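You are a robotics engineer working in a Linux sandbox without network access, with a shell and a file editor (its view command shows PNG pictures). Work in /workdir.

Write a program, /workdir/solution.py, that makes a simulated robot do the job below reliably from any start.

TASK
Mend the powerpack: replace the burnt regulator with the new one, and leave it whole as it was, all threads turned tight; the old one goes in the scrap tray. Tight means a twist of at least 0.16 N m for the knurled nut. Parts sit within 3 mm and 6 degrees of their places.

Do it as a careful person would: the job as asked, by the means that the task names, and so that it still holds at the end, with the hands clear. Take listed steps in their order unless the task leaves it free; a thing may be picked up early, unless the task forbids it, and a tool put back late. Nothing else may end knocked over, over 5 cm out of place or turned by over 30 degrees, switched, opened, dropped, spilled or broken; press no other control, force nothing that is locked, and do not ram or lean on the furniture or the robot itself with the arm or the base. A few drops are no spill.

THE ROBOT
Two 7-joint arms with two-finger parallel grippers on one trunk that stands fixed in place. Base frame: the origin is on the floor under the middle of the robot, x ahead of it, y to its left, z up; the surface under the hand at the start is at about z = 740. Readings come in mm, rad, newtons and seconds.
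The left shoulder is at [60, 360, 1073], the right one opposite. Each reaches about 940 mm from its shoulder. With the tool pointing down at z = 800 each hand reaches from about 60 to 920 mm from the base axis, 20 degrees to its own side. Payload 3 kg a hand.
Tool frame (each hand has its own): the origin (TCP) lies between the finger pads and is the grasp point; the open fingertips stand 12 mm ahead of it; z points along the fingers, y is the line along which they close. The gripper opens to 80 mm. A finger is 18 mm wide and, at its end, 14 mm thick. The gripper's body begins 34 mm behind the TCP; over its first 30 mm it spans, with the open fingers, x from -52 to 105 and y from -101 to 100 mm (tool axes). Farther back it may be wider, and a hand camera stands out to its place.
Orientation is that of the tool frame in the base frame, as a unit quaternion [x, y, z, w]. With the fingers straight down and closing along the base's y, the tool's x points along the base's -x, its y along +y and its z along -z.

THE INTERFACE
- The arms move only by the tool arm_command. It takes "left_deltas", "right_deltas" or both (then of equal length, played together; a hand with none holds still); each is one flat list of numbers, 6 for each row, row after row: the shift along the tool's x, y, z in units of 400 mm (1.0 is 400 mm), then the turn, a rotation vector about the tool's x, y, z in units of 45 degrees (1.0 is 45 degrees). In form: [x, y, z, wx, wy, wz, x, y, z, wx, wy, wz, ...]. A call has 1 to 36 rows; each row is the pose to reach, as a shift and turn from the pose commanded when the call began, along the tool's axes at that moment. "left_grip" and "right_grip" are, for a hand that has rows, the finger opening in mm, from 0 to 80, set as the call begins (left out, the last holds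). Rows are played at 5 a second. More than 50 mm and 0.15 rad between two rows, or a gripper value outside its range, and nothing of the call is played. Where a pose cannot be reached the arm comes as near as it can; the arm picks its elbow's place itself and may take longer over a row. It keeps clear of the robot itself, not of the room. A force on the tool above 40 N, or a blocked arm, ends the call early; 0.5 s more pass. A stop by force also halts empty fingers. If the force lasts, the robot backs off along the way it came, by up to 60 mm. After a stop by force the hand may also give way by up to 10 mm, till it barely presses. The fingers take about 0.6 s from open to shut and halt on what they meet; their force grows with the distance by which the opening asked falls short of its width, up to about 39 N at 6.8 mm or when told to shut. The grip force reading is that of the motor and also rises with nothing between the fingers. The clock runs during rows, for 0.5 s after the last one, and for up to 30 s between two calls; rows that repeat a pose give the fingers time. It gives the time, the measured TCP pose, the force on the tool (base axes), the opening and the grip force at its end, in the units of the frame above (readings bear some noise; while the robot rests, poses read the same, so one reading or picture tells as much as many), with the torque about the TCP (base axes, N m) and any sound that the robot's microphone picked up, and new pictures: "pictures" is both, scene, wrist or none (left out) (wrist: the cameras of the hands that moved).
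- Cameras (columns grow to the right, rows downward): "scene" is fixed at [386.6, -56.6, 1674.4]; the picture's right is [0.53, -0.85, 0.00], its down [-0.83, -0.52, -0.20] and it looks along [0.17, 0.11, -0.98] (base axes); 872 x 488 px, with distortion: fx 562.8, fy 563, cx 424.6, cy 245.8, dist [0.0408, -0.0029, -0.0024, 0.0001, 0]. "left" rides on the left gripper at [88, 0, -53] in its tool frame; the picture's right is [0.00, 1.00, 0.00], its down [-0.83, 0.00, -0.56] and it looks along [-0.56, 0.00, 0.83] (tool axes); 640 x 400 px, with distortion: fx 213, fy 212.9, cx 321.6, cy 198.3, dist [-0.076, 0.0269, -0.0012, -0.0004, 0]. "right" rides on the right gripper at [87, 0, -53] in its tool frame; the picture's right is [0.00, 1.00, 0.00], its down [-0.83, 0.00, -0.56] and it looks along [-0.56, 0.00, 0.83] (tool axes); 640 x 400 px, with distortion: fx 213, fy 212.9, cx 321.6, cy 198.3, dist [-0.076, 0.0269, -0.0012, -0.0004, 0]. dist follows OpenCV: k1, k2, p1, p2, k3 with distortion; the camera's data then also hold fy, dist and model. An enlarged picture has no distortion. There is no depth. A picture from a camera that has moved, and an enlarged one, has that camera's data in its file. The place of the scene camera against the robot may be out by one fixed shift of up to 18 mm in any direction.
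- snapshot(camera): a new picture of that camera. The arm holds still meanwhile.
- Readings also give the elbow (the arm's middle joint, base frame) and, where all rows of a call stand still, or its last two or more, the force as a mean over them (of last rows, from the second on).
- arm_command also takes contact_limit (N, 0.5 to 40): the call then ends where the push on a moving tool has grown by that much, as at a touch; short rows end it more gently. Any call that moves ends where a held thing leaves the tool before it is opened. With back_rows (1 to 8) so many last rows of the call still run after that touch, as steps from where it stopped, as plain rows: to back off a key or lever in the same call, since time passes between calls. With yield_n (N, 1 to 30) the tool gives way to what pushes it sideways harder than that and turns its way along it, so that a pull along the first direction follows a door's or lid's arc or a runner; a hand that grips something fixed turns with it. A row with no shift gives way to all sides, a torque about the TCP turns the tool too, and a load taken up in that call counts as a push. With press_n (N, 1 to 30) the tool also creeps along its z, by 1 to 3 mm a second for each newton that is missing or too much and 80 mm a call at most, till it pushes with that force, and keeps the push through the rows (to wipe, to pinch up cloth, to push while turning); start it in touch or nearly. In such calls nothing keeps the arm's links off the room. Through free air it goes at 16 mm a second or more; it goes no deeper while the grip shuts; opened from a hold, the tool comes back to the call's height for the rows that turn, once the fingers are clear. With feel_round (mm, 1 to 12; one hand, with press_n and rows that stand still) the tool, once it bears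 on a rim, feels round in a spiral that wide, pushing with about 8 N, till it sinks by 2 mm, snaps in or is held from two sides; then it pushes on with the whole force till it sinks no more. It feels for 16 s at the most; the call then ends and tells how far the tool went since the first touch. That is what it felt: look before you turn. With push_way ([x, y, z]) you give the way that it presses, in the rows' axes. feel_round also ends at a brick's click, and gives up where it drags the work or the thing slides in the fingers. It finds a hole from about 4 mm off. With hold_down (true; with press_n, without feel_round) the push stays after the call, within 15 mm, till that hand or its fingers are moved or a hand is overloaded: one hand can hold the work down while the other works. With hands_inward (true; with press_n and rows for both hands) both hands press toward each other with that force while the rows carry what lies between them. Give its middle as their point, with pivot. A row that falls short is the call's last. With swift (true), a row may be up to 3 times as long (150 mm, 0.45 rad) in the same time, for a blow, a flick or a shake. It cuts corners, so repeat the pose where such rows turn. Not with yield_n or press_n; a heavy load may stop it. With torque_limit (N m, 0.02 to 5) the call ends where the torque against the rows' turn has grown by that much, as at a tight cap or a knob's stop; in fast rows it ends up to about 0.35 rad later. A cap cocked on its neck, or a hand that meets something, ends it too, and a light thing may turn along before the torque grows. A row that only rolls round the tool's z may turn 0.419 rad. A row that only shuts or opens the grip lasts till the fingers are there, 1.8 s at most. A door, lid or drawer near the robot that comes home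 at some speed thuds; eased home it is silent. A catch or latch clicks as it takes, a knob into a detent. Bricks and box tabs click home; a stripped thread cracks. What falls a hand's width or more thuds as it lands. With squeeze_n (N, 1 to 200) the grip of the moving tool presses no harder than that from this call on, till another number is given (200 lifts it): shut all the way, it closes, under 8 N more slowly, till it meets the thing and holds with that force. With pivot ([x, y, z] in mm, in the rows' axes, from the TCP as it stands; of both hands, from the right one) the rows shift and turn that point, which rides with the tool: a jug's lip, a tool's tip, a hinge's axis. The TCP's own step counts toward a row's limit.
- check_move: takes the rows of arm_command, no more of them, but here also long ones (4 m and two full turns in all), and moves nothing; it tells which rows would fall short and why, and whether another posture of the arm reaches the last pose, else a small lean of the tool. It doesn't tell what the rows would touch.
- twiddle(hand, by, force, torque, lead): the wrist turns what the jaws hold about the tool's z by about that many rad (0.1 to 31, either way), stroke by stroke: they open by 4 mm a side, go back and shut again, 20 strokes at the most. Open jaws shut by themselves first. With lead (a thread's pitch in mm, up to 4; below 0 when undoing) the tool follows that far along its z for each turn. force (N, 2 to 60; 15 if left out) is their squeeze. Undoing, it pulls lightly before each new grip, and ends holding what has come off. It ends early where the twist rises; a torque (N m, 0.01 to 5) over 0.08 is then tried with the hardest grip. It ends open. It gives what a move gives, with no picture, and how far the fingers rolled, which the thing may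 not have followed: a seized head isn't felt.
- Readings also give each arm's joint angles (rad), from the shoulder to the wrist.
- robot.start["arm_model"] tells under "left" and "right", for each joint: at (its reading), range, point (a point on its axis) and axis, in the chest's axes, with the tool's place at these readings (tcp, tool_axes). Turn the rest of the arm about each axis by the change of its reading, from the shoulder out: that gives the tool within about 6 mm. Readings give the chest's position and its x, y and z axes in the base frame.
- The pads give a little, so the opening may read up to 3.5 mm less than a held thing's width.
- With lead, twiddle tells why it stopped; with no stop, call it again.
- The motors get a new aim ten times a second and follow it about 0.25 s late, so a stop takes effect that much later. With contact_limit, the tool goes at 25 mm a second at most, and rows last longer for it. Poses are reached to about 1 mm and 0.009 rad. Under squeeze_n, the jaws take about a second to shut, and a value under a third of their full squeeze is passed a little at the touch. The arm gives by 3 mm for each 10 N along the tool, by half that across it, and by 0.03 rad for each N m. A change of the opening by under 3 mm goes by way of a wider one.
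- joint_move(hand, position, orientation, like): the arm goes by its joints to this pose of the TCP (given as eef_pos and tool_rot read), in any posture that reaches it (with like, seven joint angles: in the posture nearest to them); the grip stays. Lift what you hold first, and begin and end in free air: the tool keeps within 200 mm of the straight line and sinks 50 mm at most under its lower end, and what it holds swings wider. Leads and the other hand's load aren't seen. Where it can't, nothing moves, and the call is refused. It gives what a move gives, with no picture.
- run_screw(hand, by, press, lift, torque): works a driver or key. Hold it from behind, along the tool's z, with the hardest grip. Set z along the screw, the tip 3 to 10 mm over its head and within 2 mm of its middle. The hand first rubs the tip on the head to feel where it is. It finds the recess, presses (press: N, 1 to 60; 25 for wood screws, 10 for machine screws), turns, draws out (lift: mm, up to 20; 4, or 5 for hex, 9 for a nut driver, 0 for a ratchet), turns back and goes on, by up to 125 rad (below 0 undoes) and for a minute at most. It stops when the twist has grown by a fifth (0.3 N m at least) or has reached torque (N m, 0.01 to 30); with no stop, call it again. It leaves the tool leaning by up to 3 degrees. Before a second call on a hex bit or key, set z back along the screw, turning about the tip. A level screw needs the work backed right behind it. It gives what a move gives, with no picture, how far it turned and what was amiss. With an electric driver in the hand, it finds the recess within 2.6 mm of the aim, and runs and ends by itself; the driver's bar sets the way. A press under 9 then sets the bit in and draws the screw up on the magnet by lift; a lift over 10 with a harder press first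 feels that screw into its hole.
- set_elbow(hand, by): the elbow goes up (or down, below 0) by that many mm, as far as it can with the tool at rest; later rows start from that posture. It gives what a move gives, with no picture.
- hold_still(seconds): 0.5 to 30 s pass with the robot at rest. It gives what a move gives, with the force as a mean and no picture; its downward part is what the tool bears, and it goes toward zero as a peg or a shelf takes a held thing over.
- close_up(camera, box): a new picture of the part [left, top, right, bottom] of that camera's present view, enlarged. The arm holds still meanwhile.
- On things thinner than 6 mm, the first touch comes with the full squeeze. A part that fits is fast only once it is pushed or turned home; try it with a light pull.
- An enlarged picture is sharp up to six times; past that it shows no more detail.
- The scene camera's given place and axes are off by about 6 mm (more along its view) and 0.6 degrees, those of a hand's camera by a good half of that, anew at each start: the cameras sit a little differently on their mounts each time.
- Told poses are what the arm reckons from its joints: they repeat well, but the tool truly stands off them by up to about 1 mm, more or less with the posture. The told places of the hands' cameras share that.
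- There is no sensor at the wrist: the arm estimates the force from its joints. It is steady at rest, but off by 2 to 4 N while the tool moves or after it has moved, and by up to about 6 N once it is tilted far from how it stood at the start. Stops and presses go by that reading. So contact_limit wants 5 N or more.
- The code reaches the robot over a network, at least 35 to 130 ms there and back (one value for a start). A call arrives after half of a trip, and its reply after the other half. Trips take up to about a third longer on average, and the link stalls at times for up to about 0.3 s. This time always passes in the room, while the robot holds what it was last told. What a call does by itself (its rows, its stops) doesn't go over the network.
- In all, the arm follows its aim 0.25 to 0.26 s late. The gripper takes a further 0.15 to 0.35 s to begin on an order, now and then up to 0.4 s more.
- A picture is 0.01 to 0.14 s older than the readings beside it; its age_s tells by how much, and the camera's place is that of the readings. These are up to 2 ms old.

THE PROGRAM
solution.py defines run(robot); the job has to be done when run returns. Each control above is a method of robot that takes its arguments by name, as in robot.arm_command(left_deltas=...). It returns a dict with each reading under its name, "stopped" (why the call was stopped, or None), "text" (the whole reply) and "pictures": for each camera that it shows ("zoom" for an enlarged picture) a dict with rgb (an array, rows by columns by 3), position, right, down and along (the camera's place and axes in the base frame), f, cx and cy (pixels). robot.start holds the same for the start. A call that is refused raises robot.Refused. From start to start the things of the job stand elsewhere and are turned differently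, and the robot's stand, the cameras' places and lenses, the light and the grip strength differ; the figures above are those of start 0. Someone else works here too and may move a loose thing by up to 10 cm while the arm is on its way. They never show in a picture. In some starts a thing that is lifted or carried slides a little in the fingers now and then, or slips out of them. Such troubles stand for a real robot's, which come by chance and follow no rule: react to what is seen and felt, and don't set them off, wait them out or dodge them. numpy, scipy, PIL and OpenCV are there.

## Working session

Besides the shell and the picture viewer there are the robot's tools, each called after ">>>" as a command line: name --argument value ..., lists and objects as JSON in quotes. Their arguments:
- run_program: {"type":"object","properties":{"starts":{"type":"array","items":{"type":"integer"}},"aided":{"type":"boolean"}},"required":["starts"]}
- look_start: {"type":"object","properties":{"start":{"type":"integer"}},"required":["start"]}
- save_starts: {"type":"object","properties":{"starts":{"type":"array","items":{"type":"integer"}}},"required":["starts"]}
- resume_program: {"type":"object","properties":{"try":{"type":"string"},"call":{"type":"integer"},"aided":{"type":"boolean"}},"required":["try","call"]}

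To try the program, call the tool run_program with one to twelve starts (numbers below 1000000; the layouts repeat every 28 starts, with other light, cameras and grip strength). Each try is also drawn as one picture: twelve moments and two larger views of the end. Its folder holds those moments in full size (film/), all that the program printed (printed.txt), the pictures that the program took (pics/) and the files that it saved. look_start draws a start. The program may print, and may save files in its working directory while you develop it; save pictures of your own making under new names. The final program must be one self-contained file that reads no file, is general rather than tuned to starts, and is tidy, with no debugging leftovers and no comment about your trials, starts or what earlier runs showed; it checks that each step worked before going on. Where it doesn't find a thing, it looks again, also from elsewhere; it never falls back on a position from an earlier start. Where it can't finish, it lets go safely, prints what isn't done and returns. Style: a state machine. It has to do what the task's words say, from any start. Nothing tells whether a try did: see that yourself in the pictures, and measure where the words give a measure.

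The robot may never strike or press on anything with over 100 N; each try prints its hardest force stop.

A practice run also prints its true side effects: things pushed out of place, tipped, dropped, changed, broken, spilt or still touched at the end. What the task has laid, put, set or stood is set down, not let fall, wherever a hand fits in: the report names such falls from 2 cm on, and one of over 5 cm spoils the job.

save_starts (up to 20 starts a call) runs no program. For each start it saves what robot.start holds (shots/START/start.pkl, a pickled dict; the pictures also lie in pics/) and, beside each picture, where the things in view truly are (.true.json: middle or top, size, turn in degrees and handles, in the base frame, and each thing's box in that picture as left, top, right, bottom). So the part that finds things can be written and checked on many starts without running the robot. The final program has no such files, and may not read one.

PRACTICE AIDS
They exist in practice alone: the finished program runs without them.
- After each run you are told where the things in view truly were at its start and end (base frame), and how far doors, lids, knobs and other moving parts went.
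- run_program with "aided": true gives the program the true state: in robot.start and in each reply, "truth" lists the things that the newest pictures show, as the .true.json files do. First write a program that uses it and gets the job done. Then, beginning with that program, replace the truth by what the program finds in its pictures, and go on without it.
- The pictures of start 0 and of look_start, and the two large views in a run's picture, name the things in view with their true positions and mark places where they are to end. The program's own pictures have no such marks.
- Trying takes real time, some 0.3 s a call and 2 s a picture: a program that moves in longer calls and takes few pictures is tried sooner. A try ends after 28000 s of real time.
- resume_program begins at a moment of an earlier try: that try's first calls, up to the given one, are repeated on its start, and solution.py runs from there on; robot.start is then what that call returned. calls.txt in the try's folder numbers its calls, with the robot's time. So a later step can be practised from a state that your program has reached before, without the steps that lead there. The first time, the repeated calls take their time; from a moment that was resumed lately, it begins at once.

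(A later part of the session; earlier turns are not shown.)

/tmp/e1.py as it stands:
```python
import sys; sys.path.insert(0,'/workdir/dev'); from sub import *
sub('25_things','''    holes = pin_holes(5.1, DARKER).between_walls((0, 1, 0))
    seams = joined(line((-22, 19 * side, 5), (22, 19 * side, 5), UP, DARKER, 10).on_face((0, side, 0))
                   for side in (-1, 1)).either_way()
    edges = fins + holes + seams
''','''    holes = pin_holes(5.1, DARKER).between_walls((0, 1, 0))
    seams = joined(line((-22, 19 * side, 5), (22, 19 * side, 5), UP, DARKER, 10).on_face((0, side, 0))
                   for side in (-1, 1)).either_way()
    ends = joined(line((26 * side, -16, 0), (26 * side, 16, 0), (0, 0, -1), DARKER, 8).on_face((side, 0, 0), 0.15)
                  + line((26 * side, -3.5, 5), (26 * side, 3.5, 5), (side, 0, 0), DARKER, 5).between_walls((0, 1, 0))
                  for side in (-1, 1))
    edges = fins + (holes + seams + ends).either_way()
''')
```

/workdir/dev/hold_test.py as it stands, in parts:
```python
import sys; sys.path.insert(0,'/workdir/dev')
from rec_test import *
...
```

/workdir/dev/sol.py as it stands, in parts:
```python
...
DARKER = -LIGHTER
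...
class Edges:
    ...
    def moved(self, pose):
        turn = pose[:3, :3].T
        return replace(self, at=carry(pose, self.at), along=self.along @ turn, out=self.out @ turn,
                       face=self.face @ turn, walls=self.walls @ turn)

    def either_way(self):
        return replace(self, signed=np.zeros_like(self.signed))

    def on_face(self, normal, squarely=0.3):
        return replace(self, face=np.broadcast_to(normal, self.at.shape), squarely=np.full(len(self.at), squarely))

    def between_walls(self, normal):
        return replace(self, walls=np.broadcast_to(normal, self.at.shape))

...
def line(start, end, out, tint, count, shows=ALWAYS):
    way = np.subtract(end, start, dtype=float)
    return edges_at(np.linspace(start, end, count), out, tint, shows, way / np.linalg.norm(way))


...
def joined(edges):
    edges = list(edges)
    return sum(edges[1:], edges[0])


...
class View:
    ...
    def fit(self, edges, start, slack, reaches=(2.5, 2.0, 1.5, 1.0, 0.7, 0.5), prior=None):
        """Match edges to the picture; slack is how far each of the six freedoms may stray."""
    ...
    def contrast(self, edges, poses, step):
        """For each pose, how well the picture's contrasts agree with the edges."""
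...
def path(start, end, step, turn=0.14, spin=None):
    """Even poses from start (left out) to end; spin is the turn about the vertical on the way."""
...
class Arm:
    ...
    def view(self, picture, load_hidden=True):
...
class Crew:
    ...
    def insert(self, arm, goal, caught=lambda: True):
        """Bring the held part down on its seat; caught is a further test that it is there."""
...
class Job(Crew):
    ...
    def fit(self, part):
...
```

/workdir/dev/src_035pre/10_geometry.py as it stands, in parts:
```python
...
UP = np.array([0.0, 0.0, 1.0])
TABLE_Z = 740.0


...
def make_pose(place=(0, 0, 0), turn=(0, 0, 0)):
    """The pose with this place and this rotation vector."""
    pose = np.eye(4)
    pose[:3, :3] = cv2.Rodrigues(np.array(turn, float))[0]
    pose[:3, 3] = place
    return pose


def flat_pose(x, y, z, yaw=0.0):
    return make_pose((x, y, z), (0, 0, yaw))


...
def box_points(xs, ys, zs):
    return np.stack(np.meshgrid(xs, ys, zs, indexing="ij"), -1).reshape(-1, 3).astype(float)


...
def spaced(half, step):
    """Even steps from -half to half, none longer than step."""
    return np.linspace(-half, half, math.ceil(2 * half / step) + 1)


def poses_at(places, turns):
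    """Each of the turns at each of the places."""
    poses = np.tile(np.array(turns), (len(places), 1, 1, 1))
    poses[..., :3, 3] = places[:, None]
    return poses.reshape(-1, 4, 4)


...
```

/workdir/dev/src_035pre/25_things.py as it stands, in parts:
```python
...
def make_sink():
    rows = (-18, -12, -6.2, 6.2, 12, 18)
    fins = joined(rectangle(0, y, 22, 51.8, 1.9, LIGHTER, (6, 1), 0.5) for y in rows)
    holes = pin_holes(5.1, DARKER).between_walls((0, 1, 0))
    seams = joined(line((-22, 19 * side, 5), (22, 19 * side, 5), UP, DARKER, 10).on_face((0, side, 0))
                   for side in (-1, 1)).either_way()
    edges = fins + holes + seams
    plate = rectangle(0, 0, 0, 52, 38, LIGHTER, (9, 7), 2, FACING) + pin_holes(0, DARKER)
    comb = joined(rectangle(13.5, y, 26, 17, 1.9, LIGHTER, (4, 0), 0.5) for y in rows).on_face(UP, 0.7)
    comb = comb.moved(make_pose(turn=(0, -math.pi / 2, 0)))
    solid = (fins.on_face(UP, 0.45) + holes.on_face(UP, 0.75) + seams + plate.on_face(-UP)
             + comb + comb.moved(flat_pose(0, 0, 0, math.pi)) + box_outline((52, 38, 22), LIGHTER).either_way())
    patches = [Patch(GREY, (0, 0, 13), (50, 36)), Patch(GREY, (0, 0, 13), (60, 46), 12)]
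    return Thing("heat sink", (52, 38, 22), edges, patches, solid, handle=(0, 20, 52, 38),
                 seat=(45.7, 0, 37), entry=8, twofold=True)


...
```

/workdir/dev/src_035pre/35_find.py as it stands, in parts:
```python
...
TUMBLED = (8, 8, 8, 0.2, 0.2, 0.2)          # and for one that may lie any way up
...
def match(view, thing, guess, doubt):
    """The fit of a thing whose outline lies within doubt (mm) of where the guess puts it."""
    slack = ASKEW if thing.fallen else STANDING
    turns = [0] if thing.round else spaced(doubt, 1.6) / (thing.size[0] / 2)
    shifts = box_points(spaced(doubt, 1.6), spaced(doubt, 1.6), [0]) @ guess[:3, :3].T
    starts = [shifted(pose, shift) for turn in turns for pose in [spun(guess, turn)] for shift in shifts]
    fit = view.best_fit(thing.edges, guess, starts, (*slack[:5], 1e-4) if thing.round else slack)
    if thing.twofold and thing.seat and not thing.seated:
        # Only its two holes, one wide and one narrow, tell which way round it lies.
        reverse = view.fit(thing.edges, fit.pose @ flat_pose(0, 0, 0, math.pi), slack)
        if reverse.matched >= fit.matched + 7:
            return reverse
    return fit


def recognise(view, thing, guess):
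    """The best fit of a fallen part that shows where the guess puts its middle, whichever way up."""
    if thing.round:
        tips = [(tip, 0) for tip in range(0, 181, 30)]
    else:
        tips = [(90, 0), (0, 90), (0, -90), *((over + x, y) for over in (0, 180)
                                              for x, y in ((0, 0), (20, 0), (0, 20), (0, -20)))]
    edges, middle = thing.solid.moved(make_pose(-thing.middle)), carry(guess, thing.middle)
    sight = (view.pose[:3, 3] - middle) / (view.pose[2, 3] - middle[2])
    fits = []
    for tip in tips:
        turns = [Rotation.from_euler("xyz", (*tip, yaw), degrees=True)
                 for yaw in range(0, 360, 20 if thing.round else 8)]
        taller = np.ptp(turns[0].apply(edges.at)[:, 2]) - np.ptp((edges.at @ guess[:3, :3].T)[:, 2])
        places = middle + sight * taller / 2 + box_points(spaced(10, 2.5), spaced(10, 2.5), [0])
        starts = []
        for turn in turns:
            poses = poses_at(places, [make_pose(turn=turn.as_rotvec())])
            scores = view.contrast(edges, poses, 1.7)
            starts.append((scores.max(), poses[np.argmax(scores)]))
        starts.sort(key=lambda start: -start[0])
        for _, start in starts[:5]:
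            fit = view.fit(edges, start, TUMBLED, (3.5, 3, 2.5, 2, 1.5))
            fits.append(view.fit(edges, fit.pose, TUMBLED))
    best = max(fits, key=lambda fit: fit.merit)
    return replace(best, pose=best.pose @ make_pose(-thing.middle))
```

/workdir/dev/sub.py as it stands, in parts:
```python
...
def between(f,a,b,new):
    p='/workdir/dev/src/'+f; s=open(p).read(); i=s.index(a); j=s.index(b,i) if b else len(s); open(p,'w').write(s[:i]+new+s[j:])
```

```bash
cd /workdir; sed -i "s/'25_things'/'25_things.py'/" /tmp/e1.py; python3 /tmp/e1.py; python3 dev/build.py; python3 dev/hold_test.py heat | cut -c1-170 | (head -6; tail -3)
```

```text
225/hold_343 heat gap 52 48/86 0.56 off [ 2. -6. -6.] err [-0.1  2.2 -0.6] [ 0.7 -0.2 -0.1]  truth [-0.  -2.7 -2.5] 0.7/0 0.1s
226/hold_341 heat gap 52 84/87 0.97 off [ 3. -6.  9.] err [-0.   0.9 -1.5] [ 1.  -0.1  0.2]  truth [ 0.9 -1.5 -1.1] 1.2/0 0.1s
227/hold_173 heat gap 52 82/86 0.95 off [-3. -3.  5.] err [-0.4 -1.1 -1.2] [-0.4 -0.1 -0.1]  truth [-0.1  1.2 -0.4] 0.7/0 0.1s
226/hold_247 heat gap 52 67/85 0.79 off [-0.  1. -0.] err [ 0.2  1.1 -1. ] [ 0.9 -0.1  0.2]  truth [ 1.1 -2.  -0.2] 1.3/0 0.1s
230/hold_309 heat gap 52 85/86 0.99 off [ 1. -4.  8.] err [ 0.2 -1.2 -0.8] [-0.4 -0.  -0.2]  truth [ 0.1  0.5 -0.5] 0.5/0 0.1s
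227/hold_235 heat gap 52 76/84 0.90 off [-4. -3. -2.] err [-0.6 -0.9 -0.7] [-0.2  0.1 -0. ]  truth [ 0.9  0.8 -0.5] 0.6/0 0.1s
```

```bash
cd /workdir; python3 dev/hold_test.py heat | cut -c1-170 | tail -4;  python3 dev/ld_test.py 'runs/03*/gl_*' > /tmp/gl1.txt; awk '{print $5}' /tmp/gl1.txt| sort -n | head -12 | tr '\n' ' '; echo; awk '{print $5}' /tmp/gl0.txt| sort -n | head -12 | tr '\n' ' '; echo; paste /tmp/gl0.txt /tmp/gl1.txt | awk '$5<0.8' | cut -c1-200; sort -k5 -n /tmp/gl1.txt | head -12
```

```text
227/hold_188 heat gap 37 107/109 0.98 off [-3. -4.  0.] err [-0.1 -0.6 -0.5] [ 0.1  0.2 -0. ]  truth [ 1.  -0.3 -0.5] 0.2/0 0.2s
heat sink10 27 err [0.8 1.3 1.9 2.7] share [0.56 0.66 0.92]
heat sink7 12 err [0.7 0.8 0.9 0.9] share [0.72 0.77 0.94]
heat sink8 13 err [0.6 0.9 1.1 1.3] share [0.77 0.79 0.93]
0.43 0.44 0.48 0.58 0.64 0.79 0.81 0.82 0.83 0.84 0.84 0.84 
0.42 0.47 0.50 0.56 0.64 0.78 0.78 0.79 0.80 0.81 0.81 0.85 
034_start226/gl_226 gap 47 59/106 0.56 err [ 0.2 -0.7 -0.4] tilt 0.5/0	034_start226/gl_226 gap 47 72/124 0.58 err [ 0.  -0.6 -0.6] tilt 0.7/0
034_start226/gl_228 gap 47 53/106 0.50 err [ 0.5 -0.3 -0.8] tilt 0.7/0	034_start226/gl_228 gap 47 60/124 0.48 err [ 0.5 -0.3 -0.9] tilt 0.8/0
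034_start226/gl_256 gap 46 68/106 0.64 err [-0.4 -0.4 -0.5] tilt 0.6/0	034_start226/gl_256 gap 46 79/124 0.64 err [-0.3 -0.4 -0.8] tilt 0.8/0
034_start226/gl_258 gap 46 45/106 0.42 err [ 0.2  0.3 -0.6] tilt 0.7/0	034_start226/gl_258 gap 46 53/124 0.43 err [ 0.2  0.3 -1.1] tilt 1.0/0
034_start226/gl_260 gap 46 50/106 0.47 err [ 1.7  2.1 -0. ] tilt 0.0/0	034_start226/gl_260 gap 46 54/124 0.44 err [1.4 1.7 0.2] tilt 0.1/0
034_start230/gl_178 gap 47 83/106 0.78 err [ 1.5 -0.2  0.2] tilt 0.3/0	034_start230/gl_178 gap 47 102/124 0.82 err [ 1.4 -0.2  0.3] tilt 0.3/0
034_start230/gl_204 gap 47 83/106 0.78 err [ 0.8 -0.9  0.5] tilt 0.3/0	034_start230/gl_204 gap 47 98/124 0.79 err [ 0.9 -0.9  0.4] tilt 0.4/0
034_start230/gl_245 gap 80 84/106 0.79 err [ 1.8 -0.3 -0.1] tilt 0.6/0	034_start230/gl_245 gap 80 101/124 0.81 err [ 1.7 -0.4  0.1] tilt 0.6/0
034_start226/gl_258 gap 46 53/124 0.43 err [ 0.2  0.3 -1.1] tilt 1.0/0
034_start226/gl_260 gap 46 54/124 0.44 err [1.4 1.7 0.2] tilt 0.1/0
034_start226/gl_228 gap 47 60/124 0.48 err [ 0.5 -0.3 -0.9] tilt 0.8/0
034_start226/gl_226 gap 47 72/124 0.58 err [ 0.  -0.6 -0.6] tilt 0.7/0
034_start226/gl_256 gap 46 79/124 0.64 err [-0.3 -0.4 -0.8] tilt 0.8/0
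034_start230/gl_204 gap 47 98/124 0.79 err [ 0.9 -0.9  0.4] tilt 0.4/0
034_start230/gl_245 gap 80 101/124 0.81 err [ 1.7 -0.4  0.1] tilt 0.6/0
034_start230/gl_178 gap 47 102/124 0.82 err [ 1.4 -0.2  0.3] tilt 0.3/0
034_start230/gl_150 gap 80 103/124 0.83 err [ 1.3 -0.7 -0. ] tilt 0.7/0
034_start225/gl_183 gap 46 104/124 0.84 err [-0.3 -0.7 -1. ] tilt 0.0/0
034_start226/gl_266 gap 46 104/124 0.84 err [ 2.8  0.8 -0.6] tilt 0.2/0
034_start230/gl_152 gap 50 104/124 0.84 err [ 1.2 -0.5  0.2] tilt 0.2/0
```

```bash
cd /workdir; cat > /tmp/e2.py <<'E'
import sys; sys.path.insert(0,'/workdir/dev'); from sub import *
sub('25_things.py','''                   for side in (-1, 1)).either_way()
    ends = joined(line((26 * side, -16, 0), (26 * side, 16, 0), (0, 0, -1), DARKER, 8).on_face((side, 0, 0), 0.15)
                  + line((26 * side, -3.5, 5), (26 * side, 3.5, 5), (side, 0, 0), DARKER, 5).between_walls((0, 1, 0))
                  for side in (-1, 1))
    edges = fins + (holes + seams + ends).either_way()
''','''                   for side in (-1, 1)).either_way()
    end = (line((26, -16, 0), (26, 16, 0), -UP, DARKER, 8).on_face((1, 0, 0), 0.15)
           + line((26, -3.5, 5), (26, 3.5, 5), (1, 0, 0), DARKER, 5).between_walls((0, 1, 0)))
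    edges = fins + seams + (holes + end + end.moved(HALF_TURN)).either_way()
''')
sub('25_things.py','comb + comb.moved(flat_pose(0, 0, 0, math.pi)) +','comb + comb.moved(HALF_TURN) +')
sub('35_find.py','fit.pose @ flat_pose(0, 0, 0, math.pi)','fit.pose @ HALF_TURN')
sub('10_geometry.py','''TABLE_Z = 740.0
''','''HALF_TURN = np.diag([-1.0, -1.0, 1.0, 1.0])
TABLE_Z = 740.0
''')
between('35_find.py','''    fits = []
    for tip in tips:''',None,'''
    def fit_from(start):
        return view.fit(edges, view.fit(edges, start, TUMBLED, (3.5, 3, 2.5, 2, 1.5)).pose, TUMBLED)

    fits = []
    for tip in tips:
        turns = [Rotation.from_euler("xyz", (*tip, yaw), degrees=True)
                 for yaw in range(0, 360, 20 if thing.round else 8)]
        taller = np.ptp(turns[0].apply(edges.at)[:, 2]) - np.ptp((edges.at @ guess[:3, :3].T)[:, 2])
        places = middle + sight * taller / 2 + box_points(spaced(10, 2.5), spaced(10, 2.5), [0])
        starts = []
        for turn in turns:
            poses = poses_at(places, [make_pose(turn=turn.as_rotvec())])
            scores = view.contrast(edges, poses, 1.7)
            starts.append((scores.max(), poses[np.argmax(scores)]))
        fits += [fit_from(start) for _, start in sorted(starts, key=lambda start: -start[0])[:5]]
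    # The guess stands unless another way up fits clearly better.
    own, other = fit_from(guess @ make_pose(thing.middle)), max(fits, key=lambda fit: fit.merit)
    best = own if own.convincing and own.merit > other.merit - 3 else other
    return replace(best, pose=best.pose @ make_pose(-thing.middle))
''')
E
python3 /tmp/e2.py; python3 dev/build.py; python3 dev/hold_test.py heat | tail -3; for k in hea knu new bur; do python3 dev/rec_test.py $k | cut -c1-160 | head -8; done; cat dev/ex_test.py | head -30
```

```text
heat sink10 27 err [0.8 1.3 1.9 2.7] share [0.56 0.66 0.92]
heat sink7 12 err [0.7 0.8 0.9 0.9] share [0.72 0.77 0.94]
heat sink8 13 err [0.6 0.9 1.1 1.3] share [0.77 0.79 0.93]
heat sink upright close 10 / 11 share [0.76 0.78 0.91]
heat sink upright far 7 / 8 share [0.78 0.78 0.83]
heat sink toppled close 15 / 15 share [0.69 0.81 0.89]
heat sink toppled far 4 / 4 share [0.81 0.83 0.87]
9/fall_hea_399 0 d154 rank 4 score 0.56 ray 16 | tilt 176 err [-23.  10.  23.] 37/71 | [(2, 162), (7, 176)] 5.1s
9/fall_hea_402 0 d268 rank 0 score 0.74 ray 3 | tilt 16 err [ 2. 10. 28.] 82/132 | [(24, 13), (29, 16)] 4.9s
knurled nut upright close 25 / 25 share [0.79 0.8  0.83]
knurled nut upright far 22 / 22 share [0.75 0.77 0.8 ]
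knurled nut toppled close 40 / 42 share [0.57 0.69 0.79]
knurled nut toppled far 16 / 16 share [0.71 0.74 0.81]
2/fall_knu_236 90 d173 rank 0 score 1.00 ray 2 | tilt 122 err [-1.  2.  2.] 37/65 | [(-5, 89), (2, 43), (3, 122)] 2.8s
22/fall_knu_163 144 d173 rank 1 score 0.98 ray 1 | tilt 31 err [ 0. -2. -4.] 28/36 | [(13, 31), (12, 24)] 2.1s
new regulator upright close 14 / 15 share [0.85 0.85 0.93]
new regulator upright far 9 / 9 share [0.83 0.85 0.89]
new regulator toppled close 11 / 11 share [0.88 0.9  0.93]
new regulator toppled far 4 / 4 share [0.9  0.9  0.92]
7/fall_new_375 0 d168 rank 0 score 0.71 ray 15 | tilt 27 err [ 21.  64. -47.] 21/38 | [(-1, 21), (-5, 177), (6, 27), (0, 164), (-8, 88)] 11.0s
burnt regulator upright close 16 / 16 share [0.67 0.72 0.79]
burnt regulator upright far 24 / 24 share [0.8  0.82 0.85]
burnt regulator toppled close 6 / 6 share [0.6  0.63 0.85]
burnt regulator toppled far 2 / 2 share [0.76 0.78 0.84]
import sys; sys.path.insert(0,'/workdir/dev')
from rec_test import *
def ex(f):
    d=pickle.load(open(f,'rb')); sc=Scene([]); th={t.name:t for t in sc.things}[d['thing']]
    t=d['truth'][th.name]; c=np.array(t['centre']); v=mk(d,d['pic']); t0=time.time()
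    b=recognise(v,th,d['pose']); u=carry(d['pose'],th.middle)-v.pose[:3,3]; u/=np.linalg.norm(u)
    img=d['pic']['rgb'][...,::-1].copy(); sh,n,_,fo,good=v.find_edges(th.solid,b.pose,0.5); good=good>.025
    for a,g in zip(v.pixels(carry(b.pose,th.solid.at[sh])),good): cv2.circle(img,tuple(a.round().astype(int)),3,(0,255,0) if g else (0,0,255),-1)
    cv2.putText(img,f[14:-4],(4,24),0,0.8,(0,255,255),2)
    return dict(f=f,name=th.name,ray=np.linalg.norm(np.cross(c-v.pose[:3,3],u)),err=np.linalg.norm(carry(b.pose,th.middle)-c),tilt=tilt_of(b.pose)/DEG,true=t['tilt'],share=b.share,shown=b.shown,merit=b.merit,img=cv2.resize(img,(400,250)),t=time.time()-t0,col=np.round(lookup(v.colours,v.pixels(c[None]))[0],2))
if __name__=='__main__':
    R=Pool(2).map(ex,sorted(glob.glob(sys.argv[1])))
    for r in R:
        if r['ray']<25 or r['share']>.55: print(r['f'][5:-4],r['name'][:6],'ray %.0f err %.0f tilt %.0f/%d share %.2f/%d merit %.0f %.1fs'%tuple(r[k] for k in('ray','err','tilt','true','share','shown','merit','t')),r['col'] if r['ray']<25 else 'FALSE')
    print(len(R),'pictures')
    ims=[r['img'] for r in R if r['ray']<25 or r['share']>.6][:16]
    while len(ims)%4: ims.append(ims[0]*0)
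    if ims: cv2.imwrite('view/m.png',np.vstack([np.hstack(ims[k:k+4]) for k in range(0,len(ims),4)]))
```

```bash
cd /workdir; grep -n "HALF_TURN" dev/src/*; sed -n '/^def recognise/,$p' dev/src/35_find.py; cat dev/build.py; cat dev/hook.py; cat dev/sum.py
```

```text
dev/src/10_geometry.py:23:HALF_TURN = np.diag([-1.0, -1.0, 1.0, 1.0])
dev/src/25_things.py:159:    edges = fins + seams + (holes + end + end.moved(HALF_TURN)).either_way()
dev/src/25_things.py:164:             + comb + comb.moved(HALF_TURN) + box_outline((52, 38, 22), LIGHTER).either_way())
dev/src/35_find.py:97:        reverse = view.fit(thing.edges, fit.pose @ HALF_TURN, slack)
def recognise(view, thing, guess):
    """The best fit of a fallen part that shows where the guess puts its middle, whichever way up."""
    if thing.round:
        tips = [(tip, 0) for tip in range(0, 181, 30)]
    else:
        tips = [(90, 0), (0, 90), (0, -90), *((over + x, y) for over in (0, 180)
                                              for x, y in ((0, 0), (20, 0), (0, 20), (0, -20)))]
    edges, middle = thing.solid.moved(make_pose(-thing.middle)), carry(guess, thing.middle)
    sight = (view.pose[:3, 3] - middle) / (view.pose[2, 3] - middle[2])

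    def fit_from(start):
        return view.fit(edges, view.fit(edges, start, TUMBLED, (3.5, 3, 2.5, 2, 1.5)).pose, TUMBLED)

    fits = []
    for tip in tips:
        turns = [Rotation.from_euler("xyz", (*tip, yaw), degrees=True)
                 for yaw in range(0, 360, 20 if thing.round else 8)]
        taller = np.ptp(turns[0].apply(edges.at)[:, 2]) - np.ptp((edges.at @ guess[:3, :3].T)[:, 2])
        places = middle + sight * taller / 2 + box_points(spaced(10, 2.5), spaced(10, 2.5), [0])
        starts = []
        for turn in turns:
            poses = poses_at(places, [make_pose(turn=turn.as_rotvec())])
            scores = view.contrast(edges, poses, 1.7)
            starts.append((scores.max(), poses[np.argmax(scores)]))
        fits += [fit_from(start) for _, start in sorted(starts, key=lambda start: -start[0])[:5]]
    # The guess stands unless another way up fits clearly better.
    own, other = fit_from(guess @ make_pose(thing.middle)), max(fits, key=lambda fit: fit.merit)
    best = own if own.convincing and own.merit > other.merit - 3 else other
    return replace(best, pose=best.pose @ make_pose(-thing.middle))
import glob,sys
src=''.join(open(f).read() for f in sorted(glob.glob('/workdir/dev/src/*.py')))
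open('/workdir/dev/sol.py','w').write(src)
if len(sys.argv)>1:
    open('/workdir/solution.py','w').write(src+''.join(open('/workdir/dev/'+a+'.py').read() for a in sys.argv[1:] if a!='clean'))


# ================================================================ dev hook
import time as _time, pickle as _pickle, traceback as _tb
_log = None
_truth = {}
_now = dict(clock=0.0, n=0, job=None)
_NAMES = {"cover": "powerpack cover"}
def _say(*a):
    _log.write("%6.1f #%d " % (_now["clock"], _now["n"]) + " ".join(str(x) for x in a) + "\n"); _log.flush()
def _r(v, n=1): return "[" + " ".join("%.*f" % (n, x) for x in np.ravel(v)) + "]"
def _true(thing):
    t = _truth.get(_NAMES.get(thing.name, thing.name))
    if t is None or "centre" not in t: return None
    return flat_pose(*t["centre"][:2], t["foot_top_z"][0], t["yaw"] * DEG), t["tilt"]
def _err(thing, pose):
    if _now["job"] and thing not in _now["job"].scene.things and pose is not None and thing.name in _truth:
        return "MID %s tilt %.1f/%s" % (_r(carry(pose, thing.middle) - _truth[thing.name]["centre"]), tilt_of(pose) / DEG, _truth[thing.name]["tilt"])
    t = _true(thing)
    if t is None or pose is None: return ""
    return "ERR %s yaw %.1f tilt %.1f/%s" % (_r(pose[:3, 3] - t[0][:3, 3]), 0 if thing.round else wrap(yaw_of(pose) - yaw_of(t[0])) / DEG, tilt_of(pose) / DEG, t[1])
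class _Robot:
    def __init__(s, robot): s._r = robot; s.start = robot.start; s.Refused = robot.Refused
    def __getattr__(s, name):
        def call(**kw):
            try: r = getattr(s._r, name)(**kw)
            except s.Refused as e:
                _say("REFUSED", name, e); raise
            _now["n"] += 1; _now["clock"] = r.get("clock", _now["clock"])
            t = r.get("truth")
            if t is not None:
                for x in (t["things"] if isinstance(t, dict) else t):
                    o = _truth.get(x["name"])
                    if o and "centre" in x and np.linalg.norm(np.subtract(o["centre"], x["centre"])) > 6 and "MAKE_ROOM" != _now.get("state") != "PUT_BACK" and not any(a.load and _NAMES.get(a.load.name, a.load.name) == x["name"] for a in _now["job"].arms):
                        _say("   TRUTH moved", x["name"], o["centre"], o["yaw"], "->", x["centre"], x["yaw"], x["tilt"])
                    _truth[x["name"]] = x
            if name in ("close_up", "snapshot"):
                _now["pic"] = list(r["pictures"].values())[0]
            elif name == "arm_command":
                h = "left" if "left_deltas" in kw else "right"
                q = Rotation.from_quat(r[h + "_tool_rot"]).as_matrix(); tab = _now["job"].scene.table
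                extra = [x for x in r["text"].split("\n") if x and not x.startswith(("left", "right", "chest", "clock", "stopped", "truth"))]
                _say(" ", h[0], len(kw[h + "_deltas"]) // 6, {k: v for k, v in kw.items() if "deltas" not in k}, _r(r[h + "_eef_pos"]), "yaw %.0f" % (math.atan2(q[1, 0], q[0, 0]) / DEG),
                     "F", _r(r[h + "_wrist_force"]), "Tz %.2f" % r[h + "_ft_torque"][2], "gap", r[h + "_finger_gap"], r[h + "_gripper_force"], "J" + _r(r[h + "_joint angles"]), "E" + _r(r[h + "_elbow"], 0),
                     "ELBOW %.0f" % tab.to_wall(np.array(r[h + "_elbow"])) if tab and tab.to_wall(np.array(r[h + "_elbow"])) < 165 else "",
                     "STOP " + r["stopped"][:90] if r["stopped"] else "", str(extra)[:200] if extra else "")
            else: _say(" ", name.upper(), kw["hand"], _r(r[kw["hand"] + "_eef_pos"]), "J" + _r(r[kw["hand"] + "_joint angles"]), "E" + _r(r[kw["hand"] + "_elbow"], 0), r["stopped"] or "", [x for x in r["text"].split("\n") if x and not x.startswith(("left", "right", "chest", "clock", "stopped", "truth"))])
            return r
        return call
def _wrap(cls, name, before=None, after=None):
    f = getattr(cls, name)
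    def g(self, *a, **k):
        if before: before(self, *a, **k)
        r = f(self, *a, **k)
        if after: after(r, self, *a, **k)
        return r
    setattr(cls, name, g)
def _bf(r, self, *a, **k): _now["fit"] = r
_match = match
def match(*a, **k):
    _now["fit"] = _match(*a, **k); return _now["fit"]
_wrap(View, "best_fit", after=_bf)
def _keep(tag, **k):
    _pickle.dump(dict(pic=_now["pic"], truth=dict(_truth), **k), open("%s_%03d.pkl" % (tag, _now["n"]), "wb"))
def _gl(r, self, arm, thing, pose, doubt, *a, **k):
    f = _now["fit"]
    _say("glance", thing.name, "share %.2f/%d" % (f.share, f.shown), "NONE" if r is None else "", "m%.0f" % f.merit, "step", _r(f.pose[:3, 3] - pose[:3, 3]), "%.1f" % (wrap(yaw_of(f.pose) - yaw_of(pose)) / DEG), _err(thing, f.pose), "load" if arm.load else "",
         "REL " + _r(offset(self.scene.seat_of(thing), f.pose) * [1, 1, 1, 57, 57, 57], 2) if thing.seat and self.scene.base.pose is not None and np.linalg.norm(offset(self.scene.seat_of(thing), f.pose)[:3]) < 5 and thing is not self.scene.anchor() else "")
    if f.share < 0.62 or thing.name == "heat sink": _keep("gl", thing=thing.name, pose=pose, mount=arm.mount, gap=arm.gap, doubt=doubt)
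_wrap(Crew, "glance", after=_gl)
_check = Crew.check_load
def _cl(self, arm):
    h = arm.held
    try: return _check(self, arm)
    finally:
        f = _now["fit"]; o = offset(inverse(h), inverse(arm.held))
        _say("load", arm.load.name, "share %.2f/%d" % (f.share, f.shown), "step", _r(arm.held[:3, 3] - h[:3, 3]), _r(o[3:] / DEG), _err(arm.load, arm.pose @ arm.held))
        if f.share < 0.62: _keep("ld", thing=arm.load.name, held=h, mount=arm.mount, gap=arm.gap)
Crew.check_load = _cl
_td = Crew.touch_down
def _td2(arm, goal, *a):
    r = _td(arm, goal, *a); _say("lower", arm.load.name, "height %.1f" % r, "off", _r(offset(goal, arm.pose @ arm.held) * [1, 1, 1, 57, 57, 57])); return r
Crew.touch_down = staticmethod(_td2)
_wrap(Crew, "spot", after=lambda r, s, views, thing: _say("spot", thing.name, *["%.2f/%.0f%s" % (f.share, f.merit, _r(f.pose[:3, 3], 0)) for f in r], _err(thing, r[-1].pose) if r else "NOTHING"))
_wrap(Arm, "calibrate", after=lambda r, s: _say("calibrate", s.hand, r, "share %.2f" % _now["fit"].share, _r(offset(MOUNT, s.mount)[:3], 2)))
_wrap(Scene, "plan", after=lambda p, s, thing, *a: _say("plan", thing.name, p.grasp.arm.hand, "turn %.0f lean %.0f skew %.0f" % (yaw_of(p.grasp.hold) / DEG, p.grasp.lean / DEG, p.grasp.skew / DEG), "cost %.0f" % p.cost, "RELAY" if p.relay else "", _r(p.goal[:3, 3], 0)))
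def _ex(r, self, arm, thing, pose):
    t = _truth.get(thing.name)
    _say("examine", thing.name, None if r is None else "share %.2f/%d merit %.0f tilt %.0f at %s" % (r.share, r.shown, r.merit, tilt_of(r.pose) / DEG, _r(carry(r.pose, thing.middle))), "TRUE %s %s" % (t["tilt"], t["centre"]) if t else "")
    if r is None or not t or abs(tilt_of(r.pose) / DEG - t["tilt"]) > 12: _keep("ex", thing=thing.name, pose=pose, mount=arm.mount, gap=arm.gap)
_wrap(Crew, "examine", after=_ex)
_wrap(Scene, "tipping", after=lambda p, s, thing, top: _say("TIP", thing.name, _r(thing.size), p.grasp.arm.hand, "turn %.0f lean %.0f by %.0f left %.0f cost %.0f" % (yaw_of(p.grasp.hold) / DEG, p.grasp.lean / DEG, tilt_of(p.goal) / DEG, math.acos(np.clip(p.goal[2, :3] @ top, -1, 1)) / DEG, p.cost), _r(p.goal[:3, 3], 0)))
_wrap(Scene, "roomier_place", after=lambda p, s, h: _say("roomier", None if p is None else _r(offset(h, p) * [1, 1, 1, 57, 57, 57], 0)))
for _s in State:
    if _s is not State.DONE: _wrap(Job, _s.name.lower(), before=lambda self, _s=_s: _now.update(state=_s.name) or _say("=====", _s.name, "turns %.2f" % self.scene.undone, "real %.0f" % (_time.time() - _now["t0"])))
_wrap(Job, "__init__", after=lambda r, self, robot: _now.update(job=self))
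_Setback_init = Setback.__init__
def _si(self, *a):
    _say("!!!!! SETBACK", *a); _Setback_init(self, *a)
Setback.__init__ = _si
_run = run
def run(robot):
    global _log
    _log = open("log.txt", "w"); _now["t0"] = _time.time()
    for x in (lambda t: t["things"] if isinstance(t, dict) else t)(robot.start.get("truth") or []): _truth[x["name"]] = x
    try: _run(_Robot(robot))
    except Exception:
        _say(_tb.format_exc()); raise
    _say("END real %.0f" % (_time.time() - _now["t0"]))
import sys,glob,re
for d in sys.argv[1:]:
    try: L=open(d+'/log.txt').read().split('\n')
    except FileNotFoundError: print(d,'no log'); continue
    print('###',d.split('/')[-1],L[-2][:60]); st=''; el=999; sh={}
    for l in L:
        if '=====' in l: st=l.split()[3]
        m=re.search(r'ELBOW (-?\d+)',l)
        if m: el=min(el,int(m.group(1)))
        show=False
        if any(k in l for k in('SETBACK','TRUTH','REFUSED','Traceback','Error','leant','JOINT_MOVE','crack')): show=True
        if 'roomier [' in l or 'RELAY' in l or ('calibrate' in l and 'True share 1.00' not in l and 'True share 0.9' not in l): show=True
        if 'STOP' in l and "'contact_limit': 6" not in l and "'contact_limit': 9" not in l and not(" 12 {'contact_limit': 10" in l) and 'torque grew' not in l: show=True
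        m=re.search(r'lower (.*) height (-?[\d.]+)',l)
        if m and abs(float(m.group(2)))>1.2 and not(m.group(1)=='knurled nut' and 5.3<float(m.group(2))<6.9): show=True
        m=re.search(r'(glance|load) .* share ([\d.]+)/(\d+)',l)
        if m and (float(m.group(2))<0.65 or int(m.group(3))<25): show=True
        m=re.search(r'(glance|load) .*ERR \[(\S+) (\S+) (\S+)\] yaw (\S+) tilt (\S+)/',l)
        if m and float(m.group(6))<1.5 and (max(abs(float(m.group(2))),abs(float(m.group(3))))>2.6 or abs(float(m.group(4)))>2.2 or abs(float(m.group(5)))>1.5): show=True
        m=re.search(r'load .* step \[(\S+) (\S+) (\S+)\] \[\S+ (\S+)',l)
        if m and 'glance' not in l and (abs(float(m.group(3)))>6 or abs(float(m.group(4)))>6): show=True
        if show and ('SURVEY' in st or 'scrap tray' in l) and 'glance' in l and 'NONE' not in l: show=False
        if show: print('  ',st[:10],re.sub(r"'(left|right)_grip'","g",' '.join(l.split()[1:])).replace("'contact_limit'","cl").replace('stopped in row','row')[:210])
    print('   elbow',el,'set_elbow',sum('SET_ELBOW' in l for l in L))
```

```bash
cd /workdir; python3 dev/build.py hook; cp -r dev/src dev/src_035; python3 -c "import ast;ast.parse(open('solution.py').read())"; awk 'length>118' dev/sol.py
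```

```text
(no output)
```

>>> run_program --starts '[226,252,257,258,259,262,263,264,266,267,269,270]' --aided true

```text
start 226: the program ran to its end; ended at 522 s after 357 calls; force stops 0; side effects: none; picture: runs/036_start226/film.png
truly, at the start (base frame, mm): powerpack base middle [715.0, -18.0, 776.0], turned -141.0 degrees; new regulator middle [542.0, -29.0, 748.0], turned -128.0 degrees; powerpack cover middle [715.0, -18.0, 785.0], turned -141.0 degrees; knurled nut middle [726.0, -9.0, 812.0], turned -141.0 degrees; scrap top [859.0, 124.0, 744.0], turned -135.0 degrees; scrap tray middle [859.0, 124.0, 752.0], turned -135.0 degrees
truly, at the end (base frame, mm): powerpack base middle [715.0, -18.0, 776.0], turned -141.0 degrees; new regulator middle [679.0, -47.0, 769.0], turned -141.0 degrees; powerpack cover middle [715.0, -18.0, 785.0], turned -141.0 degrees; knurled nut middle [726.0, -9.0, 812.0], turned -1.0 degrees; burnt regulator middle [853.0, 120.0, 752.0], turned 135.0 degrees; scrap top [859.0, 124.0, 744.0], turned -135.0 degrees
The powerpack is mended.

start 252: the program ran to its end; ended at 627 s after 440 calls; force stops 0; side effects: none; picture: runs/036_start252/film.png
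truly, at the start (base frame, mm): powerpack base middle [741.0, -23.0, 776.0], turned -160.0 degrees; new regulator middle [471.0, 40.0, 748.0], turned -61.0 degrees; powerpack cover middle [741.0, -23.0, 785.0], turned -160.0 degrees; knurled nut middle [755.0, -19.0, 812.0], turned -160.0 degrees; scrap top [639.0, 126.0, 744.0], turned -7.0 degrees; scrap tray middle [639.0, 126.0, 752.0], turned -7.0 degrees
truly, at the end (base frame, mm): powerpack base middle [747.0, -27.0, 776.0], turned -160.0 degrees; new regulator middle [704.0, -43.0, 769.0], turned -160.0 degrees; powerpack cover middle [747.0, -27.0, 785.0], turned -160.0 degrees; knurled nut middle [760.0, -22.0, 812.0], turned -91.0 degrees; burnt regulator middle [639.0, 125.0, 752.0], turned 173.0 degrees; scrap top [639.0, 126.0, 744.0], turned -7.0 degrees
Setback while trying to seat the new regulator: the new regulator was not where it had been seen.
The powerpack is mended.

start 257: the program ran to its end; ended at 485 s after 350 calls; force stops 0; side effects: none; picture: runs/036_start257/film.png
truly, at the start (base frame, mm): powerpack base middle [729.0, -59.0, 776.0], turned -150.0 degrees; new regulator middle [596.0, -151.0, 748.0], turned -89.0 degrees; powerpack cover middle [729.0, -59.0, 785.0], turned -150.0 degrees; knurled nut middle [741.0, -52.0, 812.0], turned -150.0 degrees; scrap top [859.0, 124.0, 744.0], turned -135.0 degrees
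truly, at the end (base frame, mm): powerpack base middle [729.0, -59.0, 776.0], turned -150.0 degrees; new regulator middle [689.0, -82.0, 769.0], turned -150.0 degrees; powerpack cover middle [729.0, -59.0, 785.0], turned -150.0 degrees; knurled nut middle [741.0, -52.0, 812.0], turned 165.0 degrees; burnt regulator middle [851.0, 119.0, 752.0], turned 134.0 degrees; scrap top [859.0, 124.0, 744.0], turned -135.0 degrees
The powerpack is mended.

start 258: the program ran to its end; ended at 571 s after 372 calls; force stops 0; side effects: none; picture: runs/036_start258/film.png
truly, at the start (base frame, mm): powerpack base middle [650.0, 21.0, 776.0], turned -110.0 degrees; new regulator middle [676.0, -219.0, 748.0], turned -114.0 degrees; powerpack cover middle [650.0, 21.0, 785.0], turned -110.0 degrees; knurled nut middle [655.0, 34.0, 812.0], turned -110.0 degrees; scrap top [859.0, 124.0, 744.0], turned -135.0 degrees; scrap tray middle [859.0, 124.0, 752.0], turned -135.0 degrees
truly, at the end (base frame, mm): powerpack base middle [650.0, 21.0, 776.0], turned -110.0 degrees; new regulator middle [634.0, -22.0, 769.0], turned -110.0 degrees; powerpack cover middle [650.0, 21.0, 785.0], turned -111.0 degrees; knurled nut middle [655.0, 34.0, 812.0], turned -78.0 degrees; burnt regulator middle [847.0, 111.0, 752.0], turned -48.0 degrees; scrap top [859.0, 124.0, 744.0], turned -135.0 degrees
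The powerpack is mended.

start 259: the program ran to its end; ended at 525 s after 379 calls; force stops 0; side effects: none; picture: runs/036_start259/film.png
truly, at the start (base frame, mm): powerpack base middle [571.0, 15.0, 776.0], turned -122.0 degrees; new regulator middle [654.0, -96.0, 748.0], turned 14.0 degrees; powerpack cover middle [571.0, 15.0, 785.0], turned -122.0 degrees; knurled nut middle [578.0, 27.0, 812.0], turned -122.0 degrees; scrap top [753.0, 230.0, 744.0], turned -135.0 degrees; scrap tray middle [753.0, 230.0, 752.0], turned -135.0 degrees
truly, at the end (base frame, mm): powerpack base middle [571.0, 15.0, 776.0], turned -121.0 degrees; new regulator middle [547.0, -24.0, 769.0], turned -121.0 degrees; heat sink middle [547.0, -24.0, 788.0], turned -121.0 degrees; powerpack cover middle [571.0, 15.0, 785.0], turned -121.0 degrees; knurled nut middle [578.0, 27.0, 812.0], turned -132.0 degrees; burnt regulator middle [752.0, 229.0, 752.0], turned 45.0 degrees; scrap top [753.0, 230.0, 744.0], turned -135.0 degrees
Setback while trying to seat the cover: the cover was not where it had been seen.
The powerpack is mended.

start 262: the program ran to its end; ended at 530 s after 363 calls; force stops 0; side effects: none; picture: runs/036_start262/film.png
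truly, at the start (base frame, mm): powerpack base middle [666.0, -50.0, 776.0], turned -78.0 degrees; new regulator middle [586.0, -196.0, 748.0], turned 132.0 degrees; powerpack cover middle [666.0, -49.0, 785.0], turned -78.0 degrees; knurled nut middle [663.0, -36.0, 812.0], turned -78.0 degrees; scrap top [824.0, 159.0, 744.0], turned -135.0 degrees; scrap tray middle [824.0, 159.0, 752.0], turned -135.0 degrees
truly, at the end (base frame, mm): powerpack base middle [665.0, -50.0, 776.0], turned -78.0 degrees; new regulator middle [675.0, -95.0, 769.0], turned -78.0 degrees; powerpack cover middle [666.0, -50.0, 785.0], turned -78.0 degrees; knurled nut middle [662.0, -36.0, 812.0], turned -101.0 degrees; burnt regulator middle [811.0, 147.0, 752.0], turned -45.0 degrees; scrap top [824.0, 159.0, 744.0], turned -135.0 degrees
The powerpack is mended.

start 263: the program ran to its end; ended at 403 s after 304 calls; force stops 0; side effects: ps nut is still touched; picture: runs/036_start263/film.png
truly, at the start (base frame, mm): powerpack base middle [639.0, 8.0, 776.0], turned -127.0 degrees; new regulator middle [780.0, 55.0, 748.0], turned 125.0 degrees; powerpack cover middle [639.0, 8.0, 785.0], turned -127.0 degrees; knurled nut middle [647.0, 19.0, 812.0], turned -127.0 degrees; scrap top [859.0, 124.0, 744.0], turned -135.0 degrees
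truly, at the end (base frame, mm): powerpack base middle [639.0, 8.0, 776.0], turned -127.0 degrees; new regulator middle [611.0, -29.0, 769.0], turned -127.0 degrees; powerpack cover middle [638.0, 8.0, 785.0], turned -127.0 degrees; knurled nut middle [643.0, -36.0, 931.0], turned 14.0 degrees; burnt regulator middle [844.0, 111.0, 752.0], turned -46.0 degrees; scrap top [859.0, 124.0, 744.0], turned -135.0 degrees; scrap tray middle [859.0, 124.0, 752.0], turned -135.0 degrees
Setback while trying to start the nut on its thread: the left arm stopped on its way: out of reach.
Setback while trying to start the nut on its thread: the left arm stopped on its way: out of reach.
Setback while trying to start the nut on its thread: the left arm stopped on its way: out of reach.
Setback while trying to start the nut on its thread: the left arm stopped on its way: out of reach.
Setback while trying to start the nut on its thread: the left arm stopped on its way: out of reach.
Setback while trying to start the nut on its thread: the left arm stopped on its way: out of reach.
Setback while trying to start the nut on its thread: the left arm stopped on its way: out of reach.
Setback while trying to start the nut on its thread: the left arm stopped on its way: out of reach.
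Setback while trying to start the nut on its thread: the left arm stopped on its way: out of reach.
Setback while trying to start the nut on its thread: the left arm stopped on its way: out of reach.
Setback while trying to start the nut on its thread: the left arm stopped on its way: out of reach.
Setback while trying to start the nut on its thread: the left arm stopped on its way: out of reach.
Not done: start the nut on its thread; turn the nut tight; put the pack back where it stood; take the hands clear.

start 264: the program ran to its end; ended at 499 s after 345 calls; force stops 0; side effects: none; picture: runs/036_start264/film.png
truly, at the start (base frame, mm): powerpack base middle [703.0, -6.0, 776.0], turned -140.0 degrees; new regulator middle [579.0, 14.0, 748.0], turned -2.0 degrees; powerpack cover middle [703.0, -6.0, 785.0], turned -140.0 degrees; knurled nut middle [714.0, 3.0, 812.0], turned -140.0 degrees; scrap top [824.0, 159.0, 744.0], turned -135.0 degrees; scrap tray middle [824.0, 159.0, 752.0], turned -135.0 degrees
truly, at the end (base frame, mm): powerpack base middle [702.0, -6.0, 776.0], turned -140.0 degrees; new regulator middle [667.0, -35.0, 769.0], turned -140.0 degrees; powerpack cover middle [702.0, -5.0, 785.0], turned -140.0 degrees; knurled nut middle [713.0, 3.0, 812.0], turned 83.0 degrees; burnt regulator middle [817.0, 152.0, 752.0], turned -150.0 degrees; scrap top [824.0, 159.0, 744.0], turned -135.0 degrees
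The powerpack is mended.

start 266: the program ran to its end; ended at 531 s after 369 calls; force stops 0; side effects: none; picture: runs/036_start266/film.png
truly, at the start (base frame, mm): powerpack base middle [656.0, -43.0, 776.0], turned -83.0 degrees; new regulator middle [474.0, -26.0, 748.0], turned 139.0 degrees; powerpack cover middle [656.0, -43.0, 785.0], turned -83.0 degrees; knurled nut middle [654.0, -29.0, 812.0], turned -83.0 degrees; scrap top [788.0, 195.0, 744.0], turned -135.0 degrees; scrap tray middle [788.0, 195.0, 752.0], turned -135.0 degrees
truly, at the end (base frame, mm): powerpack base middle [654.0, -45.0, 776.0], turned -84.0 degrees; new regulator middle [660.0, -90.0, 769.0], turned -84.0 degrees; powerpack cover middle [654.0, -45.0, 785.0], turned -84.0 degrees; knurled nut middle [653.0, -31.0, 812.0], turned -109.0 degrees; burnt regulator middle [788.0, 194.0, 752.0], turned 45.0 degrees; scrap top [788.0, 195.0, 744.0], turned -135.0 degrees
The powerpack is mended.

start 267: the program ran to its end; ended at 373 s after 312 calls; force stops 0; side effects: none; picture: runs/036_start267/film.png
truly, at the start (base frame, mm): powerpack base middle [703.0, -92.0, 776.0], turned -150.0 degrees; new regulator middle [608.0, -14.0, 748.0], turned -167.0 degrees; powerpack cover middle [703.0, -92.0, 785.0], turned -150.0 degrees; knurled nut middle [715.0, -85.0, 812.0], turned -150.0 degrees; scrap top [824.0, 159.0, 744.0], turned -135.0 degrees; scrap tray middle [824.0, 159.0, 752.0], turned -135.0 degrees
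truly, at the end (base frame, mm): powerpack base middle [702.0, -92.0, 776.0], turned -150.0 degrees; new regulator middle [719.0, -232.0, 748.0], turned -132.0 degrees; heat sink middle [499.0, -31.0, 751.0], turned -134.0 degrees; powerpack cover middle [590.0, -211.0, 773.0], turned 135.0 degrees; knurled nut middle [669.0, 72.0, 747.0], turned 168.0 degrees; burnt regulator middle [816.0, 153.0, 752.0], turned -150.0 degrees; scrap top [824.0, 159.0, 744.0], turned -135.0 degrees
Setback while trying to seat the new regulator: the right arm stopped lifting the new regulator: stopped in row 5 (right hand): the held thing left the tool; the commanded pose is now the measured one.
Setback while trying to seat the new regulator: the right arm stopped lifting the new regulator: stopped in row 5 (right hand): the held thing left the tool; the commanded pose is now the measured one.
Setback while trying to seat the new regulator: the right arm stopped on its way: stopped in row 6 (right hand): the held thing left the tool; the commanded pose is now the measured one.
Setback while trying to seat the new regulator: the right arm stopped on its way: stopped in row 1 (right hand): the held thing left the tool; the commanded pose is now the measured one.
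Setback while trying to seat the new regulator: no hand can move the new regulator from where it lies.
Setback while trying to seat the new regulator: no hand can move the new regulator from where it lies.
Setback while trying to seat the new regulator: no hand can move the new regulator from where it lies.
Setback while trying to seat the new regulator: no hand can move the new regulator from where it lies.
Setback while trying to seat the new regulator: no hand can move the new regulator from where it lies.
Not done: seat the new regulator; seat the heat sink; seat the cover; start the nut on its thread; turn the nut tight; put the pack back where it stood; take the hands clear.

start 269: the program ran to its end; ended at 561 s after 399 calls; force stops 0; side effects: none; picture: runs/036_start269/film.png
truly, at the start (base frame, mm): powerpack base middle [685.0, 39.0, 776.0], turned -174.0 degrees; new regulator middle [603.0, -107.0, 748.0], turned 71.0 degrees; powerpack cover middle [685.0, 39.0, 785.0], turned -174.0 degrees; knurled nut middle [699.0, 40.0, 812.0], turned -174.0 degrees; scrap top [824.0, 159.0, 744.0], turned -135.0 degrees
truly, at the end (base frame, mm): powerpack base middle [682.0, 38.0, 776.0], turned -174.0 degrees; new regulator middle [637.0, 34.0, 769.0], turned -174.0 degrees; powerpack cover middle [683.0, 37.0, 785.0], turned -175.0 degrees; knurled nut middle [696.0, 39.0, 812.0], turned 103.0 degrees; burnt regulator middle [824.0, 161.0, 752.0], turned -150.0 degrees; scrap top [824.0, 159.0, 744.0], turned -135.0 degrees
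Setback while trying to seat the cover: the cover was not where it had been seen.
The powerpack is mended.

start 270: the program ran to its end; ended at 631 s after 481 calls; force stops 0; side effects: none; picture: runs/036_start270/film.png
truly, at the start (base frame, mm): powerpack base middle [659.0, -173.0, 776.0], turned -140.0 degrees; new regulator middle [534.0, -109.0, 748.0], turned 45.0 degrees; powerpack cover middle [660.0, -173.0, 785.0], turned -140.0 degrees; knurled nut middle [670.0, -164.0, 812.0], turned -140.0 degrees; scrap top [696.0, 76.0, 744.0], turned -147.0 degrees; scrap tray middle [696.0, 76.0, 752.0], turned -147.0 degrees
truly, at the end (base frame, mm): powerpack base middle [659.0, -173.0, 776.0], turned -141.0 degrees; new regulator middle [623.0, -202.0, 769.0], turned -141.0 degrees; powerpack cover middle [658.0, -173.0, 785.0], turned -141.0 degrees; knurled nut middle [669.0, -164.0, 812.0], turned -30.0 degrees; burnt regulator middle [688.0, 70.0, 752.0], turned -147.0 degrees; scrap top [696.0, 76.0, 744.0], turned -147.0 degrees
Setback while trying to seat the heat sink: the heat sink was not where it had been seen.
The powerpack is mended.
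```

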